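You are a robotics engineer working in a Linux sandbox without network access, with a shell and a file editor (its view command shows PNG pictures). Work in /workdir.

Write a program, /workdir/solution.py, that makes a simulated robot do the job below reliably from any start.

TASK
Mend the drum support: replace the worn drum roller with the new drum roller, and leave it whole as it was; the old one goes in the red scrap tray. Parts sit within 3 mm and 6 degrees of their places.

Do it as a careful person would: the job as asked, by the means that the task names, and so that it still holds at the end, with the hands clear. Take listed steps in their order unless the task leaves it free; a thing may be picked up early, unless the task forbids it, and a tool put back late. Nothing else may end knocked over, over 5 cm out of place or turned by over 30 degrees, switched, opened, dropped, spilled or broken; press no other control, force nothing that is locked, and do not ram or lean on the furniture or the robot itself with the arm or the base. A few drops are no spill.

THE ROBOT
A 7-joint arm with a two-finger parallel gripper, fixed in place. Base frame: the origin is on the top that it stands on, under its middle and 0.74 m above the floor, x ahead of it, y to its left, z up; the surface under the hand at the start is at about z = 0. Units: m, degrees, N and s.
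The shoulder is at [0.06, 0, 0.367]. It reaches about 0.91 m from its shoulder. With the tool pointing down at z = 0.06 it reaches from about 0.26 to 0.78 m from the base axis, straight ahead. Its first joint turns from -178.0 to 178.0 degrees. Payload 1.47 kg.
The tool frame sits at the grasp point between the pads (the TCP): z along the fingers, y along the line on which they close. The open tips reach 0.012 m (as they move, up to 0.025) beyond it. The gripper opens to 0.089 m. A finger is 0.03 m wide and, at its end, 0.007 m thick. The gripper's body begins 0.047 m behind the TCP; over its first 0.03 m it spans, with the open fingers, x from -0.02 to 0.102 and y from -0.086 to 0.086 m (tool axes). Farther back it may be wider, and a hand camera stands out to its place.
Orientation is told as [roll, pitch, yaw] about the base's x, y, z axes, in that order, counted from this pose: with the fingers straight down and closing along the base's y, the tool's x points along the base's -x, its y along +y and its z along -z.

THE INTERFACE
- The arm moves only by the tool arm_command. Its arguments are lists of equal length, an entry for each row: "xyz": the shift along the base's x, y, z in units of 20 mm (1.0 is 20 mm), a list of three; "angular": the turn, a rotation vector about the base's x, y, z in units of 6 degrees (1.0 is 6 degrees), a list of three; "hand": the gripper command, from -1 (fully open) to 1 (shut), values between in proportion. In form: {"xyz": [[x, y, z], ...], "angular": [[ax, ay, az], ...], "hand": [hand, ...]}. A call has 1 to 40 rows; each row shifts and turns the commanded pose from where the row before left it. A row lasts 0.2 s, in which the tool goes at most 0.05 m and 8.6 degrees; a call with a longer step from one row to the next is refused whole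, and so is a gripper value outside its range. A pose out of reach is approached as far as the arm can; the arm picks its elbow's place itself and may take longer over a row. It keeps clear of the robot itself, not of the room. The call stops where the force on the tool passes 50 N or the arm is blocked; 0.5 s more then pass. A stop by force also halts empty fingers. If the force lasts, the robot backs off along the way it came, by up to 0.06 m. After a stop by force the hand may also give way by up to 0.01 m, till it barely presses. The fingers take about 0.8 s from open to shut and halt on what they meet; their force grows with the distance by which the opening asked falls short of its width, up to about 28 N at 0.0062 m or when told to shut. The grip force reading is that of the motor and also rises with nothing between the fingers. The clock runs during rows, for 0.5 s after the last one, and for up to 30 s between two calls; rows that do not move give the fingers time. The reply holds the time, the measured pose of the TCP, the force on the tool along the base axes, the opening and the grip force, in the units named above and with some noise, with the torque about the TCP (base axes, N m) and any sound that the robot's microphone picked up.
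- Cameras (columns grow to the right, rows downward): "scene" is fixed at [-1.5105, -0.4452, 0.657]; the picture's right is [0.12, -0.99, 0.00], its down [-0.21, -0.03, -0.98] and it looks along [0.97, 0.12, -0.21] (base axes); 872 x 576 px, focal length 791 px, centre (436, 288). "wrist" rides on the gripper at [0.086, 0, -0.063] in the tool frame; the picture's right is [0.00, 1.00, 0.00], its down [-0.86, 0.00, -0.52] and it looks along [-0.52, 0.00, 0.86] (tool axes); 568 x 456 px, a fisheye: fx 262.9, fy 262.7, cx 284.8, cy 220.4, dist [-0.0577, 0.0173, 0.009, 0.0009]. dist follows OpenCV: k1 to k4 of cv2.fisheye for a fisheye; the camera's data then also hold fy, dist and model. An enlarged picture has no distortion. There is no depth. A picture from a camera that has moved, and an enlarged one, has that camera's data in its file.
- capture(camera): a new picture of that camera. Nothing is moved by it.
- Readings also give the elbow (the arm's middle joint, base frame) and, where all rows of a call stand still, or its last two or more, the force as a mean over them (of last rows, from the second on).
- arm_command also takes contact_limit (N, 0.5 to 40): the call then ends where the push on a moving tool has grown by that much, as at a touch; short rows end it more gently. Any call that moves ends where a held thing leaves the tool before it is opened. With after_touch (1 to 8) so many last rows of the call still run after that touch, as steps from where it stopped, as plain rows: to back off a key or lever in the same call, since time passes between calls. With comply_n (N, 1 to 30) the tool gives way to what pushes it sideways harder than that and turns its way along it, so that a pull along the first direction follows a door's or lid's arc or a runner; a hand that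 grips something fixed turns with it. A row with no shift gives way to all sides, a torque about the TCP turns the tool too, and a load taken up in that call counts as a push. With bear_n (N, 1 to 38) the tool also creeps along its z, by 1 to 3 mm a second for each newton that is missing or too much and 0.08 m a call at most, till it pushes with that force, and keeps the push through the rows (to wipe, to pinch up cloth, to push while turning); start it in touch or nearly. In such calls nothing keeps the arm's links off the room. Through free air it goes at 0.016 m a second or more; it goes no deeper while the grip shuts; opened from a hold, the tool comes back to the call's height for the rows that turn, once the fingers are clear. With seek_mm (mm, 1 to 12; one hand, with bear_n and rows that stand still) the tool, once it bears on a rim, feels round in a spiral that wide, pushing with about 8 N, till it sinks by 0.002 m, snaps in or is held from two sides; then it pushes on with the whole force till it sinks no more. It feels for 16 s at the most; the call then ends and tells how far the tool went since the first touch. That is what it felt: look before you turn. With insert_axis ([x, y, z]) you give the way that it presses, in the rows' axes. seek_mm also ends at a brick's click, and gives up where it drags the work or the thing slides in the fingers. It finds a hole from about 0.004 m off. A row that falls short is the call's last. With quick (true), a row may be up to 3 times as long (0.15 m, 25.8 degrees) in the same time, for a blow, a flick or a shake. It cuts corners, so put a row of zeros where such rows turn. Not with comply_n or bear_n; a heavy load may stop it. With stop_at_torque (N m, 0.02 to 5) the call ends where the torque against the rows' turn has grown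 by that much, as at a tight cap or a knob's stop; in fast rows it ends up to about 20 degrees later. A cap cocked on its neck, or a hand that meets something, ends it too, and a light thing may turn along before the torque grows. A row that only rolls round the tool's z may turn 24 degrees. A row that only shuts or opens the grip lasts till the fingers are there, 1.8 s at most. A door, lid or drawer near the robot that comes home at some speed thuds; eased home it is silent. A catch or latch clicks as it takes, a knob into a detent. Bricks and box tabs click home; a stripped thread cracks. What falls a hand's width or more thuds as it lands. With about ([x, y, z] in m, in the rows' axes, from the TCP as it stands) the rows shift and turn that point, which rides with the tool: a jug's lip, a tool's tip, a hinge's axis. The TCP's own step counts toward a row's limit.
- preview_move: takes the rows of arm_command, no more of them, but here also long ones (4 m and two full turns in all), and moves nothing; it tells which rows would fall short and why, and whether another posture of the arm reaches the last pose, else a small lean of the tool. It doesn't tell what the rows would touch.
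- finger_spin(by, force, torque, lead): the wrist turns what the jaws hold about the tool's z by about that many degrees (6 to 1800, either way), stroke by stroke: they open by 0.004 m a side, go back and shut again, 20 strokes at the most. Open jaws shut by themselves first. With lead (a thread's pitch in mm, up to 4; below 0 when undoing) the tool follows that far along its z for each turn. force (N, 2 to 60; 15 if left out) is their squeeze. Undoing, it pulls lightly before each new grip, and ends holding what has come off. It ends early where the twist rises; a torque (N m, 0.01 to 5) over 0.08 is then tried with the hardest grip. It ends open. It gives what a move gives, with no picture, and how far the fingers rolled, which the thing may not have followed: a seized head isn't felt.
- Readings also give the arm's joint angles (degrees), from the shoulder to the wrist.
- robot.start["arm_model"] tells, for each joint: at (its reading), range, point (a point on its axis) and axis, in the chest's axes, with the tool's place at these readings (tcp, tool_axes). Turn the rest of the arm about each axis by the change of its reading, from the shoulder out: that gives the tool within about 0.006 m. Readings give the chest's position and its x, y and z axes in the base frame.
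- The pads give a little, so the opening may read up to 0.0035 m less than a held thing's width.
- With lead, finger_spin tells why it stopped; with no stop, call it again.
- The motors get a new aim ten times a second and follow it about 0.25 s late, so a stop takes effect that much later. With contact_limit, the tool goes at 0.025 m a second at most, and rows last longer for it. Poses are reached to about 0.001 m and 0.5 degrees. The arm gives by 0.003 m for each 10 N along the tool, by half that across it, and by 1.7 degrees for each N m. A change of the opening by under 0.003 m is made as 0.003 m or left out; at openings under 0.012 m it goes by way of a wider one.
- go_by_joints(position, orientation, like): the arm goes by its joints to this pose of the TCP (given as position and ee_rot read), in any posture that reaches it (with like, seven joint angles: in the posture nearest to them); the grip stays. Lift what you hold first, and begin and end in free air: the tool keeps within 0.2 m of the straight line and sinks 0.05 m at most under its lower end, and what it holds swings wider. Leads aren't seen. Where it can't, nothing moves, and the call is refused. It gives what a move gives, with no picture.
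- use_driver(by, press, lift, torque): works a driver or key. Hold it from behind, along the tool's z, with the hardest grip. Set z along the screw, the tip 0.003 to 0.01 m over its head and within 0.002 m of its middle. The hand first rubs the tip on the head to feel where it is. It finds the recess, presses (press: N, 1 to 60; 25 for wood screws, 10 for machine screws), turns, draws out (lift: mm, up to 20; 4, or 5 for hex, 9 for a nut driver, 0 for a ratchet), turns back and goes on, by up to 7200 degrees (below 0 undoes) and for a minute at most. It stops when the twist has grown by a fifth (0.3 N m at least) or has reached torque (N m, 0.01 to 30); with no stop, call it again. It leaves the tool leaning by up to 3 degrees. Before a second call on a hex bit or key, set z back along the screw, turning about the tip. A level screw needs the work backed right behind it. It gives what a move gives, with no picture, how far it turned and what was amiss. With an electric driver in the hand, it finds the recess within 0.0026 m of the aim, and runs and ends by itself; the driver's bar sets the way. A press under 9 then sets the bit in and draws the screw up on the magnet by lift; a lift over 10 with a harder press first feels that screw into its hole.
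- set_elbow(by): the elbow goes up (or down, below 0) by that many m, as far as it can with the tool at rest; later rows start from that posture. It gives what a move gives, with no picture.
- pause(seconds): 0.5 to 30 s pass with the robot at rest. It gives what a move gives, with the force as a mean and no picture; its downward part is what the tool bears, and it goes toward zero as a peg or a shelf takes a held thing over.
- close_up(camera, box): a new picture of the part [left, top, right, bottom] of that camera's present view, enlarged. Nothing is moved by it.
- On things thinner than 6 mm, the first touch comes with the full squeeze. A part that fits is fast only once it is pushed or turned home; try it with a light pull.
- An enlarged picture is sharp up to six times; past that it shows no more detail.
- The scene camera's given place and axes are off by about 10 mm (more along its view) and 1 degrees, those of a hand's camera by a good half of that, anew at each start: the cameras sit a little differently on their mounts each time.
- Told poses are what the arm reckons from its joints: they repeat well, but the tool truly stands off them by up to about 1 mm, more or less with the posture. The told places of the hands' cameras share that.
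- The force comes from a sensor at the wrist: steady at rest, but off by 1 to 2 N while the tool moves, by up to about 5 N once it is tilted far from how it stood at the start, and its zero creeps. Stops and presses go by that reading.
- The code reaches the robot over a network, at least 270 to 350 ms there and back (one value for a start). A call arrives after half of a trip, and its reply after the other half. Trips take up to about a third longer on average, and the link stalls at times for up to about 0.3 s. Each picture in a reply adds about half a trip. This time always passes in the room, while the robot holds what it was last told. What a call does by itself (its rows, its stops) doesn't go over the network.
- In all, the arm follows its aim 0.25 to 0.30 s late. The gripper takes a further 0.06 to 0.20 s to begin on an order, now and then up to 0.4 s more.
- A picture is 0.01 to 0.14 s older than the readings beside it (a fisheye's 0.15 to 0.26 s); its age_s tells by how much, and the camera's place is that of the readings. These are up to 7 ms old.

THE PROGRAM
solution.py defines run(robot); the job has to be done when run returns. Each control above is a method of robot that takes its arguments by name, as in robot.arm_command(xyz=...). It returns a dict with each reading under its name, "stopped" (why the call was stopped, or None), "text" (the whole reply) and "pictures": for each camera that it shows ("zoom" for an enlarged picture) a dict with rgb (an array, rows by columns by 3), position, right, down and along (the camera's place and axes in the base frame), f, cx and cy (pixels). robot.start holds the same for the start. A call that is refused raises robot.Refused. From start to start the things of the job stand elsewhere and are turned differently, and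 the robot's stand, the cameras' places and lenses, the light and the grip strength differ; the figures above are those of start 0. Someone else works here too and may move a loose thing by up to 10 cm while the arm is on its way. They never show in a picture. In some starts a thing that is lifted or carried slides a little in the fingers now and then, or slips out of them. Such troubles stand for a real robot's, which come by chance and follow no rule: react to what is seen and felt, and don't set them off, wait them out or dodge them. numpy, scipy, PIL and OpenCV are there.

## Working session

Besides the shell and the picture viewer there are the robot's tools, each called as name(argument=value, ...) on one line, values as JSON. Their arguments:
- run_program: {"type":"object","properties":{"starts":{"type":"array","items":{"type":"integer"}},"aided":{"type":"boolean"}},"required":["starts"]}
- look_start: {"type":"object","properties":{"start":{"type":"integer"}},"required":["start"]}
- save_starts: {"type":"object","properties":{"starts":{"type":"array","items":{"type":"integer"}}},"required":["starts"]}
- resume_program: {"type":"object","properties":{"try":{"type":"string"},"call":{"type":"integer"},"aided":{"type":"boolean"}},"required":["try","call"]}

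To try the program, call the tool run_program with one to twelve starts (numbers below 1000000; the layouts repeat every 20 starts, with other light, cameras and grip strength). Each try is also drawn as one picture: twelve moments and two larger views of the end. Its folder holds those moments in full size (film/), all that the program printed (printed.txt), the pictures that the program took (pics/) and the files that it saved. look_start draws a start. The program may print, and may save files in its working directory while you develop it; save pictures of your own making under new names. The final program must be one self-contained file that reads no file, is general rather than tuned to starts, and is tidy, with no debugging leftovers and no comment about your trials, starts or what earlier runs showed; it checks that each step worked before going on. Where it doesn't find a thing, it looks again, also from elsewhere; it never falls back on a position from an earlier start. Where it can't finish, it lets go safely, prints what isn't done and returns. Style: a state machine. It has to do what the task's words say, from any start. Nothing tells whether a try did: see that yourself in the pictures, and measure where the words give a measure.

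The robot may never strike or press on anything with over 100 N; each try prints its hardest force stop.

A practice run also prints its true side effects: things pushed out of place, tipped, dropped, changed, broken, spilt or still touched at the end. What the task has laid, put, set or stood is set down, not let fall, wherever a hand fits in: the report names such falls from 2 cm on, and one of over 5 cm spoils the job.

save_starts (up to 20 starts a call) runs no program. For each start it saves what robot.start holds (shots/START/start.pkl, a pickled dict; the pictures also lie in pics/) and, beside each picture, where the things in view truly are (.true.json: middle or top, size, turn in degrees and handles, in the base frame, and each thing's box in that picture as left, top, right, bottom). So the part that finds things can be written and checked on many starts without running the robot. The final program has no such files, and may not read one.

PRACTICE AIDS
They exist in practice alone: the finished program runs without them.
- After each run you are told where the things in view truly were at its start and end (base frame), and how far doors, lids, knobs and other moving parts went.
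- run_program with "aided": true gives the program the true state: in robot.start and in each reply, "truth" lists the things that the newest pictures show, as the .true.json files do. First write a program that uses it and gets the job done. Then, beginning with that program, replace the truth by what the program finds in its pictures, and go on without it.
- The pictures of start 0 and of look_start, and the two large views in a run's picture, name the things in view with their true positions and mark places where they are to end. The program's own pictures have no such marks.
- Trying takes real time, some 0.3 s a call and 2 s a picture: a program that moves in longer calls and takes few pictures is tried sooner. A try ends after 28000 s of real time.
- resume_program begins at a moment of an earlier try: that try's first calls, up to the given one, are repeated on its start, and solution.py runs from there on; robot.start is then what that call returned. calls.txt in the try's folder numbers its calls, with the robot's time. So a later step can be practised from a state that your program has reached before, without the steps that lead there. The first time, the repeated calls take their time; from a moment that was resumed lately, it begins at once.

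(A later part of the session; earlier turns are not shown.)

```bash
cd /workdir && head -c 29000 src/50_job.py
```

```text
# ---------------------------------------------------------------- the job

CLEAR = 0.090  # fingertips and held parts cross the support at this height
LOOKOUT = 0.330  # height of the TCP for wide views, well over the leaflet
RIGHTING = 60  # the hand's tilt that turns a tipped part onto its next side
GOOD, SURE = 0.45, 0.7  # qualities of a fit: believed, and beyond doubt
TRIES = 10  # for each step


class State(Enum):
    FIND_SUPPORT = auto()
    CALIBRATE = auto()
    NEXT_STEP = auto()
    LOCATE = auto()
    GRASP = auto()
    LIFT = auto()
    RIGHT = auto()
    PARK = auto()
    SCRAP = auto()
    ALIGN = auto()
    INSERT = auto()
    PRESS = auto()
    CHECK = auto()
    GIVE_UP = auto()
    RETIRE = auto()


@dataclass(eq=False)
class Part:
    name: str
    shape: Shape
    axles: tuple  # which axles it sits on
    seat: float  # height of its underside there
    bite: float  # height of the fingertips over its underside in a grip
    mounted: bool = True
    pose: np.ndarray = None  # where it was last seen or put
    lost: bool = False

    def tilt(self):
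        return angle_between(self.pose[:, 2], UP)

    def tipped(self):
        return self.tilt() > 35

    def grip_level(self, tilt, aside):
        """How high over the underside a tilted hand's fingertips end at the middle of the part."""
        slope = np.sin(np.radians(tilt))
        return (0.002 if self.tipped() else self.bite) + 0.015 * abs(slope) - aside * slope


def lookout(point):
    """A tool pose high over the bench that has this point in the middle of the picture."""
    azimuth, radius = polar(point)
    stand = np.clip(radius - 0.02, 0.28, 0.56)
    tilt = np.clip(heading((0.38, radius - stand - 0.086)) + 23, 0, 45)
    return pose(from_polar(azimuth, stand, LOOKOUT), hand_axes(azimuth, tilt))


def reach_tilt(point):
    """The outward tilt that the hand needs to reach this point on the bench."""
    return float(np.clip((polar(point)[1] - 0.69) / 0.0033, 0, 40))


def facing_out(yaw, point):
    """This direction or its opposite, whichever points away from the shoulder."""
    azimuth = polar(point)[0]
    return azimuth + wrap(yaw - azimuth, 180)


def caps_in(view):
    """The level places of the two caps on the support, or None."""
    best, places = 0.25, None
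    for first, second in itertools.permutations(view.patches(blue, CAP.width, CAP_SEAT + 0.014), 2):
        if abs(norm(second - first) - np.ptp(AXLES)) < 0.025:
            frame = at_height(upright((first + second) / 2, heading(second - first)), 0)
            poses = poses_around(frame, spread(0.012, 0.003), spread(0.012, 0.003), yaw=spread(4, 2))
            support = view.edge_support(BRACKET.marks, poses, 0.003).max()
            if support > best:
                best, places = support, np.array([first[:2], second[:2]])
    return places


def candidates(view, shape, point, levels):
    """Rough poses of what may be this thing in a wide view about this point, the likeliest first."""
    if shape in (CAP, SPACER):
        places = view.patches(shape.colour, shape.width, shape.height / 2)
        yield from (at_height(pose(place), 0) for place in sorted(places, key=lambda place: norm(place - point))[:8])
        return
    step = 0.006 if shape.period else 0.004
    yaws = spread(shape.period / 2, np.degrees(2 * step / shape.length)) if shape.period else (0,)
    span = spread(0.2, step)
    first, *tipped = shape.attitudes(at_height(pose(point), levels[0]), 30)
    for ways in [*([at_height(first, level)] for level in levels), tipped]:
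        yield from likeliest(view, shape, [shape.around(way, x=span, y=span, yaw=yaws) for way in ways], step, 3)


def hand_points(gap):
    """Points on the fingers, the gripper's body and the wrist, in the tool frame."""
    tip = tip_depth(gap)
    fingers = [(x, side * (gap / 2 + out), tip - up) for x in (-0.015, 0, 0.015) for side in (-1, 1)
               for out, up in ((0, 0), (0.008, 0), (0.018, 0.025), (0.035, 0.05))]
    body = itertools.product(np.linspace(-0.02, 0.102, 7), spread(0.08, 0.02), [-0.047])
    wrist = itertools.product([-0.045], spread(0.06, 0.02), np.linspace(-0.08, -0.2, 7))
    return np.array([*fingers, *body, *wrist])


class Job:
    """The state machine. Each state's method returns the next state."""

    def __init__(self, robot):
        self.robot = robot
        self.arm = Arm(robot)
        self.camera = Camera(robot, self.arm)
        roller_cap = Part("cap of the roller's axle", CAP, (0,), CAP_SEAT, 0.004)
        pulley_cap = Part("cap of the pulley's axle", CAP, (1,), CAP_SEAT, 0.004)
        bar = Part("keeper bar", BAR, (0, 1), BAR_SEAT, 0.0025)
        spacer = Part("spacer", SPACER, (0,), SPACER_SEAT, 0.003)
        worn = Part("worn roller", WORN_ROLLER, (0,), ROLLER_SEAT, 0.009)
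        new = Part("new roller", NEW_ROLLER, (0,), ROLLER_SEAT, 0.0125, mounted=False, lost=True)
        self.parts = [roller_cap, pulley_cap, bar, spacer, worn, new]
        self.steps = deque([(part, State.PARK) for part in (roller_cap, pulley_cap, bar, spacer)]
                           + [(worn, State.SCRAP)]
                           + [(part, State.ALIGN) for part in (new, spacer, bar, pulley_cap, roller_cap)])
        self.part = self.goal = None  # the present step
        self.setbacks = 0
        self.grip = None  # swing, tilt and offset of the hand on the part
        self.failed_yaws = []  # of grips that did not work in this step
        self.held = None  # the held part's pose in the tool frame
        self.axles = None  # level places of the roller's and the pulley's axle
        self.yaw = None  # of the hand when it works on the support
        self.bench = None  # a wide view of the bench round the support
        self.taken = []  # points on the bench where something was in the way
        self.tray = None

    def run(self):
        state = State.FIND_SUPPORT
        while state:
            if self.setbacks >= TRIES and state not in (State.GIVE_UP, State.RETIRE):
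                state = State.GIVE_UP
            try:
                state = getattr(self, state.name.lower())()
            except (Setback, self.robot.Refused) as trouble:
                state = self.recover(state, trouble)

    def recover(self, state, trouble):
        """Chooses the state in which to try again."""
        print(f"{self.part.name if self.part else 'support'}, {state.name.lower()}: {trouble}")
        self.setbacks += 1
        if isinstance(trouble, Slipped):
            self.part.pose = at_height(self.arm.tool @ self.held, 0)
            self.part.mounted, self.part.lost, self.held = False, True, None
        if state is State.RETIRE:
            return None
        if state is State.GIVE_UP:
            return State.RETIRE
        if self.part is None:
            return State.FIND_SUPPORT
        if self.held is None:
            return State.LOCATE
        if state is State.INSERT:  # put it down and take a new grip
            return State.PARK
        return self.carrying_state() if state is State.LIFT else state

    def carrying_state(self):
        return State.RIGHT if self.part.tipped() else self.goal

    # ------------------------------------------------------------ what is where

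    def support(self):
        """The bracket's pose: x runs from the roller to the pulley, y towards the leaflet."""
        return upright((*self.axles.mean(0), 0), heading(self.axles[1] - self.axles[0]))

    def over_support(self, frame):
        return np.all(np.abs(apply(np.linalg.inv(self.support()), frame[:3, 3])[:2]) < (0.14, 0.07))

    def parked(self, part):
        """Whether a part lies on the bench in front of the support, with room round it."""
        points = apply(part.pose, part.shape.hull)
        x, y, z = apply(np.linalg.inv(self.support()), points).T
        return np.abs(x).max() < 0.2 and y.max() < -0.1 and z.min() < 0.003 and self.clearance(points) > 0.035

    def seat_of(self, part):
        along = heading(self.axles[1] - self.axles[0])
        return upright((*self.axles[list(part.axles)].mean(0), part.seat), self.yaw + wrap(along - self.yaw, 180))

    def place_of(self, part):
        return self.seat_of(part) if part.mounted else part.pose

    def obstacles(self):
        """Blocks (pose, half length, half width, rounding, top) round everything known but the present part."""
        support = self.support()
        blocks = [(support @ pose((x, y, 0)), *size) for x, y, *size in (
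            (0, 0, 0.125, 0.05, 0, PLATE_TOP), (0, 0.047, 0.125, 0.003, 0, 0.026),  # the plate and its lip
            (AXLES[1], 0, 0, 0, 0.027, SPACER_SEAT), (AXLES[1], 0, 0, 0, 0.012, STEP_TOP),  # the pulley and its spacer
            (AXLES[0], 0, 0, 0, 0.006, PIN_TOP), (AXLES[1], 0, 0, 0, 0.006, PIN_TOP),
            (0, 0.33, 0.25, 0.13, 0, 0.27))]  # the leaflet
        for part in self.parts:
            if part is not self.part and not part.lost:
                shape, place = part.shape, self.place_of(part)
                size = (shape.length / 2, shape.width / 2, 0) if shape.period else (0, 0, shape.width / 2)
                blocks.append((shape.middle(place), *size, shape.top(place)))
        if self.tray is not None:
            blocks += [(self.tray @ upright((0, 0, 0), side) @ pose((0.067, 0, 0)), 0.003, 0.07, 0, TRAY_RIM)
                       for side in (0, 90, 180, 270)]
        return blocks

    def clearance(self, points):
        """How far these points keep off all obstacles; below 0 if they reach into one."""
        gaps = []
        for frame, half_x, half_y, rounding, top in self.obstacles():
            out = np.abs(apply(np.linalg.inv(frame), points)[:, :2]) - (half_x, half_y)
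            beside = norm(np.maximum(out, 0)) + np.minimum(out.max(1), 0) - rounding
            gaps.append(np.maximum(beside, points[:, 2] - top).min())
        return min(gaps)

    def look_at(self, shape, frame, margin=0.015):
        return self.camera.zoom(apply(frame, shape.hull), margin)

    def sight(self, place, span):
        """Takes a close look at the present part, which should be about this place."""
        shape = self.part.shape
        view = self.look_at(shape, place, span + 0.004)
        found = [find(view, shape, [place], span, rise=0.0015)]
        if found[0][1] < SURE and not self.part.mounted:
            ways = [shape.slid(view, way, shape.floor(place)) for way in shape.attitudes(place)]
            found.append(find(view, shape, [place, *ways], span, rise=0.002, rock=6))
        return max(found, key=lambda pair: pair[1])

    def survey(self, point):
        """Takes a wide view of the bench about this point."""
        self.leave(LOOKOUT)
        self.arm.go(lookout(point), still=2)
        return self.camera.whole()

    def unwind(self):
        """Takes the arm back to its elbow-up posture, high over the support."""
        self.leave(LOOKOUT + 0.03)
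        self.arm.swing(shifted(lookout(self.support()[:3, 3]), 0.03 * UP))

    def search(self, shape, about, levels, others=()):
        """Looks for a thing from ever more lookouts. Others: the middles of known things that look like it."""
        around = [about + 0.2 * turn(z=angle + 25 * self.setbacks)[:, 0] for angle in range(0, 360, 60)]
        for point in [about, *(point for point in around if 0.2 < polar(point)[1] < 0.95)]:
            wide = self.survey(point)
            for guess in candidates(wide, shape, point, levels):
                ray = unit(shape.middle(guess)[:3, 3] - wide.origin)
                if all(norm(np.cross(other - wide.origin, ray)) > 0.5 * shape.width for other in others):
                    seen = self.examine(shape, guess, wide.tool)
                    if seen is not None:
                        return seen
        raise Setback("it was not found")

    def examine(self, shape, guess, stand):
        """Sights a thing from two sides. Returns its pose, or None if it is something else, such as a drawing."""
        if apart(stand, self.arm.aim) > 0.01:
            self.arm.go(stand, still=2)
        first = self.look_at(shape, guess, 0.025)
        ways = [shape.slid(first, way, level) for way in shape.attitudes(guess) for level in (0.002, 0.045)]
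        seen, quality = find(first, shape, ways, 0.012, rise=0.01, rock=6)
        note('first', shape.width, shape.middle(seen)[:3, 3], angle_between(seen[:, 2], UP), quality)
        if quality < GOOD:
            return None
        swing = np.copysign(15, wrap(polar(seen[:3, 3])[0] - polar(stand[:3, 3])[0]))
        self.arm.go(upright((*SHOULDER, 0), swing) @ pose((*-SHOULDER, 0)) @ stand, still=2)
        ray = np.array([shape.slid(first, seen, level) for level in np.arange(-0.01, 0.1, 0.001)])
        second = self.camera.zoom(apply_all(ray, shape.hull).reshape(-1, 3))
        guess = likeliest(second, shape, [ray], 0.001)[0]
        seen, quality = find(second, shape, [guess, *shape.attitudes(guess)], 0.003, rock=3)
        note('second', shape.width, shape.middle(seen)[:3, 3], angle_between(seen[:, 2], UP), quality, shape.floor(seen))
        rests = -0.006 - shape.width / 20 < shape.floor(seen) < (PIN_TOP if self.over_support(seen) else 0.025)
        return seen if quality > GOOD and rests else None

    def find_part(self, part):
        others = [other.shape.middle(self.place_of(other))[:3, 3] for other in self.parts
                  if other is not part and other.shape.width == part.shape.width and not other.lost]
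        if part.shape is SPACER:
            others.append(np.array([*self.axles[1], SPACER_SEAT + SPACER.height / 2]))
        about = apply(self.support(), (-0.3, 0, 0)) if part.pose is None else part.pose[:3, 3]
        part.pose = self.search(part.shape, about, (0.002, part.seat), others)
        part.lost = False

    def find_tray(self, about):
        self.tray = at_height(TRAY.middle(self.search(TRAY, about, (0,))), 0)

    def find_bracket(self):
        """Finds the support again after it has been moved."""
        self.bench = self.survey(self.support()[:3, 3])
        span = spread(0.13, 0.005)
        poses = poses_around(self.support(), span, span, yaw=spread(45, 2.25))
        guess = likeliest(self.bench, BRACKET, [poses], 0.005)[0]
        seen, quality = find(self.look_at(BRACKET, guess), BRACKET, [guess], 0.006, rise=0.0003)
        note('bracket', 0, seen, quality)
        if quality < GOOD / 2:
            raise Setback("the support was not found")
        self.axles = apply(seen, [(x, 0, 0) for x in AXLES])[:, :2]
        self.yaw = facing_out(heading(seen[:, 0]), seen[:3, 3])

    def free_spots(self):
        """Bare places within easy reach on the bench in front of the support, with room for the fingers."""
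        support, shape = self.support(), self.part.shape

        def tint(points):
            colours = self.bench.colours(self.bench.project(points)) + 4
            return np.log(colours[:, [0, 2]] / colours[:, 1:2])

        bare = np.median(tint(apply(support, oblong(0.14, 0.08, 0)[:, 0])), 0)
        area = poses_around(pose(), spread(shape.length / 2 + 0.016, 0.008), spread(shape.width / 2 + 0.032, 0.008))
        spots = poses_around(support, spread(0.2, 0.015), np.arange(-0.12, -0.3, -0.015))
        for spot in sorted(spots, key=lambda spot: apart(spot, self.seat_of(self.part))):
            points = apply(spot, area[:, :3, 3])
            if (all(0.22 < polar(point)[1] < 0.75 for point in points[::5]) and 0.28 < polar(spot[:3, 3])[1] < 0.68
                    and all(norm(points - point).min() > 0.016 for point in self.taken)
                    and self.clearance(points) > 0.003 and np.mean(norm(tint(points) - bare) < 0.3) > 0.9):
                yield upright(spot[:3, 3], self.yaw)
        raise Setback("there is no free place on the bench")

    # ------------------------------------------------------------ handling

    def lowest(self, tool):
        """Height of the lowest point of the hand and of what it holds."""
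        points = hand_points(self.arm.gap)
        if self.held is not None:
            points = np.concatenate([points, apply(self.held, self.part.shape.hull)])
        return apply(tool, points)[:, 2].min()

    def raised(self, tool, z):
        """This tool pose, lifted until nothing hangs lower than z."""
        return shifted(tool, max(0.0, z - self.lowest(tool)) * UP)

    def overhead(self, tool):
        """The pose at crossing height over this one; farther out where the robot's stand is in the way."""
        over = self.raised(tool, CLEAR)
        azimuth, radius = polar(over[:3, 3])
        if radius < 0.28 and self.lowest(tool) < CLEAR - 0.01 and not self.over_support(tool):
            over[:3, 3] = from_polar(azimuth, 0.28, over[2, 3])
        return over

    def leave(self, z=0.0):
        """Goes up to where the hand may cross the support, and on to this height."""
        over = self.overhead(self.arm.aim)
        if apart(over, self.arm.aim) > 0.003:
            self.arm.rise(self.raised(self.arm.aim, 0.02 if self.held is not None else 0.035)[2, 3])
            self.arm.go(over)
        self.arm.rise(max(over[2, 3], z))

    def travel(self, target):
        """Goes up, across and down to a pose, and comes to rest there. From a lookout it feels its way down."""
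        self.leave()
        over = self.overhead(target)
        if self.arm.aim[2, 3] > LOOKOUT - 0.05:
            self.arm.go(at_height(over, self.arm.aim[2, 3]))
            self.arm.go(over, contact_limit=10)
        elif apart(over, self.arm.aim) > 0.003 and over[2, 3] > target[2, 3] + 0.003:
            self.arm.go(over)
        self.arm.go(target, still=2)

    def holding_at(self, place):
        """The tool pose that brings the held part to this place."""
        return place @ np.linalg.inv(self.held)

    def opening(self):
        return self.part.shape.width + 0.015

    def grip_pose(self, swing, tilt, aside):
        """Swing counts from the part's own direction; aside moves the part across the fingers, from the camera."""
        part, shape = self.part, self.part.shape
        axes = hand_axes(heading(shape.middle(part.pose)[:, 0]) + swing, tilt)
        point = apply(part.pose, shape.waist * UP)
        point[2] = max(shape.floor(part.pose) if part.tipped() else part.pose[2, 3], 0) + part.grip_level(tilt, aside)
        return pose(point - axes @ (-aside, 0, tip_depth(shape.width)), axes)

    def choose_grip(self):
        """The handiest grip that the arm can reach and that leaves the hand room."""
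        part, middle = self.part, self.part.shape.middle(self.part.pose)
        place, own = middle[:3, 3], heading(middle[:, 0])
        azimuth, needed = polar(place)[0], reach_tilt(place)
        wanted = azimuth if part.shape is NEW_ROLLER or needed else self.yaw
        swings = (0, 180) if part.shape.period else wanted - own + spread(96, 12)
        if part.tipped() and part.tilt() < 145:  # with the camera at its head, a tilt of the hand stands it up
            wanted, swings = own if part.shape is CAP else facing_out(own, place), (0, 12, -12, 90, -90, 180)
        if self.goal is State.SCRAP and not part.tipped():
            needed = max(needed, reach_tilt(self.tray[:3, 3]) - 7)

        def best_aside(tilt):
            """A part is held near the corners of the fingertips that are or will be the low ones."""
            return 0.006 if part.tipped() else 0.011 * np.clip(tilt / 15, -1, 1)

        def cost(swing, tilt, aside):
            room = self.clearance(apply(self.grip_pose(swing, tilt, aside), hand_points(self.opening())))
            repeats = sum(1 / (1 + abs(wrap(own + swing - yaw, 180)) / 15) for yaw in self.failed_yaws)
            return (abs(wrap(own + swing - wanted)) / 40 + abs(tilt - needed) / 8 + 8 * repeats
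                    + abs(aside - best_aside(tilt)) / 0.004 + 2000 * max(0.0, 0.002 - room))

        costs = {(swing, tilt, aside): cost(swing, tilt, aside)
                 for swing in swings if abs(wrap(own + swing - azimuth)) < 168
                 for tilt in needed + np.array([0, 8, -10, -20])
                 for aside in (best_aside(tilt), 0, 0.009, -0.009, 0.012)
                 if part.grip_level(tilt, aside) < part.shape.height - 0.0045}
        for _ in range(min(len(costs), 60)):
            grip = min(costs, key=costs.get)
            tool = self.grip_pose(*grip)
            if self.arm.reaches(self.overhead(tool), self.hover_over(tool, part.pose), tool):
                note('grip', part.name, grip, costs[grip])
                return grip
            costs = {other: value + (other[1:] == grip[1:]) for other, value in costs.items() if other != grip}
        raise Setback("it is out of reach")

    def hover_over(self, tool, place):
        """The pose over a grip from which the part is in full view."""
        return self.raised(tool, max(self.part.shape.top(place) + 0.012, CLEAR if self.over_support(place) else 0.04))

    def gauge(self):
        """Measures how the part sits between the fingers, if it can be made out there."""
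        shape, believed = self.part.shape, self.arm.tool @ self.held
        view = self.look_at(shape, believed, 0.012)
        slack = np.array([0.002, 0.0005, 0.002, 0.5, 3, 0.5 if shape.period else 0])
        pitches = spread(20, 2 if shape.period else 5)
        poses = shape.around(believed, x=spread(0.015, 0.0015), z=spread(0.012, 0.0015), pitch=pitches)
        fits = [fit(view, shape, guess, slack) for guess in (believed, *likeliest(view, shape, [poses], 0.0015))]
        seen, quality = fits[1] if fits[1][1] > fits[0][1] + 0.05 else fits[0]
        note('gauge', self.part.name, np.linalg.inv(believed) @ seen, quality, fits[0][1], fits[1][1])
        if quality > 0.3:
            self.held = np.linalg.inv(self.arm.tool) @ seen

    def short_of(self, z):
        """How far the held part's underside is over this height."""
        return (self.arm.tool @ self.held)[2, 3] - z

    def set_down(self, place):
        """Lowers the held part until it rests at this place, and lets go."""
        self.gauge()
        touched = (self.arm.feel(self.holding_at(shifted(place, 0.008 * UP)), 4, 0.005)
                   or self.arm.feel(self.holding_at(shifted(place, -0.005 * UP)), 3))
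        note('down', self.part.name, self.short_of(place[2, 3]), touched)
        if not touched or self.short_of(place[2, 3]) > 0.005:
            self.taken += [apply(place, (x, 0, 0)) for x in spread(self.part.shape.length / 2, 0.03)]
            raise Setback("it did not come to rest where it should")
        self.part.pose = at_height(self.arm.tool @ self.held, place[2, 3])
        self.release()

    def release(self):
        self.held = None
        self.arm.set_gap(self.part.shape.width + 0.012)

    # ------------------------------------------------------------ states

    def find_support(self):
        self.axles = caps_in(self.camera.first) if not self.setbacks else None
        self.arm.rise(0.42)
        for azimuth, radius in itertools.product((0, 40, -40, 80, -80), (0.45, 0.7)):
            if self.axles is not None:
                break
            self.arm.swing(at_height(lookout(from_polar(azimuth, radius, 0)), 0.38))
            self.axles = caps_in(self.camera.whole())
        if self.axles is None:
            raise Setback("it was not found")
        return State.CALIBRATE

    def calibrate(self):
        """Sights the caps from several sides, to learn how the camera sits and where the axles stand."""
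        self.unwind()
        self.bench = self.survey(self.support()[:3, 3])
        axles = caps_in(self.bench)
        if axles is None:
            raise Setback("it is no longer where it was seen")
        self.axles = axles
        support = self.support()
        self.yaw = facing_out(heading(support[:, 0]), support[:3, 3])
        views = []
        for swing, back, z in ((0, 0.03, 0.25), (70, 0, 0.2), (-70, 0, 0.2), (0, 0, 0.17)):
            axes = hand_axes(self.yaw + swing)
            self.arm.go(pose(apply(support, (0, 0, z)) - back * axes[:, 0], axes), still=2)
            views.append(self.camera.zoom(np.column_stack([self.axles, [PIN_TOP] * 2]), 0.035))
        for span, step, rise, least in ((0.027, 0.0015, 0.008, 0), (0.005, 0.001, 0.003, 0.3),
                                        (0.002, 0.001, 0.002, GOOD)):
            found = [(view, axle, *find(view, CAP, [pose((*self.axles[axle], CAP_SEAT))], span, step, rise))
                     for view in views for axle in (0, 1)]
            sightings = [(view, axle, cap) for view, axle, cap, quality in found if quality > least]
            if len(sightings) < 6:
                raise Setback("the caps cannot be made out")
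            self.axles, error = self.camera.calibrate(sightings, self.axles)
            note('cal', self.camera.first.mount, self.axles, error, [quality for *_, quality in found])
            for view in (self.bench, *views):
                view.remount(self.camera.first.mount)
        if error > 0.001:
            raise Setback("the sightings of the caps do not agree")
        # The worn roller is browner than the cream pulley.
        rims = [apply(self.support(), [(x + along, across, 0.038) for along in spread(0.008, 0.002)
                                       for across in (-0.021, 0.021)]) for x in AXLES]
        tones = [np.median(brown(*(views[0].colours(views[0].project(rim)) + 4).T)) for rim in rims]
        note('tones', tones)
        if tones[1] > tones[0]:
            self.axles = self.axles[::-1].copy()
        return State.NEXT_STEP

    def next_step(self):
        if self.part is not None:
            self.steps.popleft()
        if not self.steps:
            print("The roller is replaced.")
            return State.RETIRE
        (self.part, self.goal), self.setbacks, self.failed_yaws = self.steps[0], 0, []
        return State.LOCATE

    def locate(self):
        """Brings the open hand over the part, by what a close look shows."""
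        part = self.part
        self.arm.set_gap(self.opening())
        if self.arm.twisted:
            self.unwind()
        if self.goal is State.SCRAP and self.tray is None:
            self.find_tray(apply(self.support(), (0.28, 0, 0)))
        if part.lost:
            self.find_part(part)
        part.pose = self.place_of(part)
        for _ in range(3):
            self.grip = self.choose_grip()
            self.travel(self.hover_over(self.grip_pose(*self.grip), part.pose))
            seen, quality = self.sight(part.pose, 0.012 if part.mounted else 0.021)
            note('locate', part.name, np.linalg.inv(part.pose) @ seen, quality)
            if quality < GOOD:
                break
            expected, part.pose = part.pose, seen
            if self.goal is State.PARK and self.parked(part):
                return State.NEXT_STEP
            if apart(seen, expected) < 0.004 and angle_between(seen[:, 2], expected[:, 2]) < 20:
                self.arm.go(self.hover_over(self.grip_pose(*self.grip), seen))
                return State.GRASP
        if part.mounted and self.setbacks < 2:
            self.find_bracket()
        else:
            part.mounted, part.lost = False, True
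        raise Setback("it is not where it was expected")

    def grasp(self):
        part, yaw = self.part, heading(self.arm.aim[:, 1]) + 90
        self.failed_yaws.append(yaw)
        if self.arm.feel(self.grip_pose(*self.grip), 6, 0.004):
            raise Setback("the fingers met something on their way down")
        self.arm.set_gap(0)
        note('grasp', part.name, self.arm.gap, self.arm.force)
        if not (0.008 if part.tipped() else part.shape.width - 0.004) < self.arm.gap < part.shape.width + 0.004:
            raise Setback("the fingers did not close on it")
        self.failed_yaws = []
        self.arm.held_width = self.arm.gap
        self.held = np.linalg.inv(self.arm.tool) @ (part.pose if part.tipped() else upright(part.pose[:3, 3], yaw))
        if not part.tipped():
            self.held[1, 3] = 0  # the fingers have centred it
        return State.LIFT

    def lift(self):
        """Draws the part straight up. The support is loose, so what sits tight is freed by short tugs."""
        start = self.arm.aim
        for tug in (0.016, 0.025, 0.04):
            self.arm.go(shifted(start, tug * UP), still=2)
            note('tug', self.part.name, self.arm.force, self.arm.sounds.count('pop'))
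            if self.arm.force[2] > -7:
                break
            self.arm.move(start, 0.003)
            if self.part.shape is CAP and self.part.mounted and self.goal is State.ALIGN:  # it is fast after all
                self.release()
                return State.NEXT_STEP
        else:
            self.release()
            raise Setback("it does not come off")
        self.part.mounted = False
        self.leave()
        return self.carrying_state()

    def right(self):
        """Tilts a part that was found tipped over, and lets it settle on the
```

```bash
cd /workdir && tail -c +28900 src/50_job.py; cat dev/hook.py
```

```text
)

    def right(self):
        """Tilts a part that was found tipped over, and lets it settle on the bench."""
        middle = self.part.shape.middle(self.held)[:3, 3]
        for spot, swing in ((spot, swing) for spot in self.free_spots() for swing in (0, 35, -35)):
            azimuth, radius = polar(spot[:3, 3])
            axes = hand_axes(azimuth + swing, RIGHTING)
            tool = self.raised(pose(spot[:3, 3] - axes @ middle, axes), 0)
            if (radius > 0.45 and self.clearance(apply(tool, hand_points(self.opening()))) > 0.008
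                    and self.arm.reaches(self.overhead(tool), tool)):
                break
        self.travel(shifted(tool, 0.02 * UP))
        self.arm.feel(shifted(tool, -0.006 * UP), 3)
        note('right', self.part.name, spot, swing, self.lowest(self.arm.tool))
        self.release()
        self.leave()
        self.part.pose = spot
        self.setbacks += 1
        return State.LOCATE

    def park(self):
        spot = next(self.free_spots())
        self.travel(self.holding_at(shifted(spot, 0.03 * UP)))
        self.set_down(spot)
        return State.CHECK

    def scrap(self):
        """Sets the worn roller down in the tray, off its middle where the arm's reach asks for that."""
        for _ in range(3):
            azimuth, radius = polar(self.tray[:3, 3])
            radius += np.clip(np.clip(radius, 0.24, 0.68) - radius, -0.022, 0.022)
            place = upright(from_polar(azimuth, radius, TRAY_FLOOR), azimuth)
            self.travel(self.holding_at(upright(from_polar(azimuth, max(radius, 0.23), 0.11), azimuth)))
            seen, quality = find(self.look_at(TRAY, self.tray), TRAY, [self.tray], 0.02, 0.002, 0.0005)
            note('tray', 0, np.linalg.inv(self.tray) @ seen, quality)
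            if quality > GOOD / 2 and apart(seen, self.tray) < 0.005:
                self.arm.go(self.holding_at(at_height(place, TRAY_RIM + 0.01)), still=2)
                self.set_down(place)
                return State.CHECK
            if quality > GOOD:
                self.tray = seen
            else:
                self.find_tray(self.tray[:3, 3])
        raise Setback("the tray is not where it was seen")

    def align(self):
        """Sights the pins past the held part, and brings the part just over them."""
        part = self.part
        for axle in part.axles:
            long = part.shape is BAR
            tool = self.holding_at(at_height(self.seat_of(part), 0.12 if long else CLEAR))
            eye, ray = apply(tool, self.camera.place_in_tool()), tool[:3, :3] @ (-0.2, 0.3 * long, 1)
            aimed = eye + ray * (PIN_TOP - eye[2]) / ray[2]
            self.travel(shifted(tool, (*self.axles[axle] - aimed[:2], 0)))
            guess = pose((*self.axles[axle], 0))
            view = self.camera.zoom(apply(guess, [PIN_TOP * UP]))
            seen, quality = find(view, PIN, [guess], 0.008, 0.0005, 0.0002)
            note('pin', part.name, np.linalg.inv(guess) @ seen, quality)
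            if quality < GOOD:
                self.find_bracket()
                raise Setback("the axle is not where it was expected")
            self.axles[axle] = seen[:2, 3]
        self.travel(self.holding_at(at_height(self.seat_of(part), CLEAR)))
        self.gauge()
        return State.INSERT

    def insert(self):
        """Lowers the part onto its seat, feeling for the hole where it catches."""
        part, seat = self.part, self.seat_of(self.part)
        play = 0.006 if part.shape is CAP else 0.0025  # a cap only has to be well on its pin
        self.arm.sounds = ""
        self.arm.go(self.holding_at(at_height(seat, PIN_TOP + 0.006)))
        stops = [z for z in (PIN_TOP + 0.003, STEP_TOP + 0.004, STEP_TOP + 0.002) if z > part.seat + 0.004]
        touched = any(self.arm.feel(self.holding_at(at_height(seat, z)), 4) for z in [*stops, part.seat - 0.004])
        note('insert', part.name, touched, self.short_of(part.seat), (self.arm.tool @ self.held - seat)[:2, 3], self.arm.force)
        while touched and self.short_of(part.seat) > play and self.arm.wiggle():
            note('wiggle', part.name, self.short_of(part.seat), (self.arm.tool @ self.held - seat)[:2, 3], self.arm.force)
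            touched = self.arm.feel(shifted(self.arm.aim, -(self.short_of(part.seat) + 0.004) * UP), 3)
        if not touched or self.short_of(part.seat) > play:
            raise Setback("it does not go down to its seat")
        part.mounted = True
        self.release()
        return State.PRESS if part.shape is CAP else State.CHECK

    def press(self):
        """Presses a cap home with the shut fingers, no harder than it takes."""
        over = pose((*self.seat_of(self.part)[:2, 3], CLEAR + tip_depth(0)), hand_axes(self.yaw))
        self.travel(over)
        self.arm.set_gap(0)
        for force in (27, 39):
            if "snap" not in self.arm.sounds:
                self.arm.feel(shifted(over, -0.03 * UP), force, 0.001)
                note('press', self.part.name, force, self.arm.sounds, self.arm.force)
        self.arm.go(over)
        if "snap" not in self.arm.sounds:
            raise Setback("it did not snap home")
        return State.NEXT_STEP

    def check(self):
        """Looks whether the part stands where it was put."""
        part, place = self.part, self.place_of(self.part)
        self.arm.go(self.hover_over(self.arm.aim, place), still=2)
        seen, quality = self.sight(place, 0.009)
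        note('check', part.name, np.linalg.inv(place) @ seen, quality)
        if quality < GOOD or norm((seen - place)[:3, 3]) > (0.003 if part.mounted else 0.012):
            part.pose, part.mounted, part.lost = place, False, True
            raise Setback("it is not where it was put")
        part.pose = seen
        return State.LOCATE if self.goal is State.ALIGN and not part.mounted else State.NEXT_STEP

    def give_up(self):
        """Puts down what is held. The job goes on past a part that has fallen off, and comes back to it later."""
        goals = [goal for _, goal in self.steps]
        if self.held is not None:
            spot = next(self.free_spots())
            tool = self.raised(pose(spot[:3, 3], self.arm.aim[:3, :3]), 0)
            self.travel(shifted(tool, 0.03 * UP))
            self.arm.feel(shifted(tool, -0.01 * UP), 3)
            self.release()
        elif self.part and not self.part.mounted:
            if self.goal is State.PARK and State.SCRAP in goals:
                self.steps.insert(goals.index(State.SCRAP) + 1, self.steps[0])
            elif self.goal is State.SCRAP and len(goals) > 1 and not self.over_support(self.part.pose):
                self.steps.append(self.steps[0])
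            else:
                return State.RETIRE
            self.setbacks = 0
            return State.NEXT_STEP
        return State.RETIRE

    def retire(self):
        """Takes the hand clear and tells what is left to do."""
        verbs = {State.PARK: "take off", State.SCRAP: "scrap", State.ALIGN: "fit"}
        for part, goal in self.steps:
            print(f"Not done: {verbs[goal]} the {part.name}")
        self.leave(0.25)


def run(robot):
    Job(robot).run()


# ---- development hook
class Recorder:
    def __init__(s, robot):
        s._r=robot; s.start=robot.start; s.Refused=robot.Refused; s.log=[('start',{},s._pack(robot.start))]; s.tag=None
    def _pack(s,rep):
        d={k:v for k,v in rep.items() if k!='pictures'}; d['pictures']={}
        for k,p in rep.get('pictures',{}).items():
            q={a:b for a,b in p.items() if a!='rgb'}; q['png']=cv2.imencode('.png',p['rgb'])[1]; d['pictures'][k]=q
        return d
    def __getattr__(s,name):
        f=getattr(s._r,name)
        def call(**kw):
            rep=f(**kw); d=s._pack(rep); d['tag']=s.tag; s.log.append((name,kw,d)); return rep
        return call
NOTES=[]; REC=None
def _fmt(a):
    if isinstance(a,np.ndarray) and a.shape==(4,4): return '%s %s'%(np.round(a[:3,3]*1000,1).tolist(),np.round(Rotation.from_matrix(a[:3,:3]).as_rotvec(degrees=True),1).tolist())
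    if isinstance(a,(np.ndarray,list)): return str(np.round(np.array(a,float),4).tolist())
    if isinstance(a,float): return '%.4g'%a
    return str(a)
def note(*a):
    NOTES.append('%d '%len(REC.log)+' '.join(_fmt(x) for x in a))
_fit=fit; FITS=[]
def fit(view,shape,guess,slack,reach=0.002):
    out=_fit(view,shape,guess,slack,reach)
    name=[k for k,v in globals().items() if v is shape][0]
    idx=[i for i,l in enumerate(REC.log) if any(np.array_equal(p['position'],view.picture['position']) and p['cx']==view.picture['cx'] for p in l[2]['pictures'].values())][-1]
    import sys
    FITS.append(dict(i=idx,shape=name,guess=guess,slack=slack,reach=reach,pose=out[0],q=out[1],mount=view.mount,tool=view.tool,by=[sys._getframe(k).f_code.co_name for k in (1,2,3)]))
    return out
def run(robot):
    global REC
    import pickle,builtins
    REC=Recorder(robot)
    globals()['print']=lambda *a:(builtins.print(*a),note('!!',*a))
    try: Job(REC).run()
    finally:
        pickle.dump(REC.log,open('log.pkl','wb')); pickle.dump(FITS,open('fits.pkl','wb')); open('notes.txt','w').write('\n'.join(NOTES)+'\n')
```

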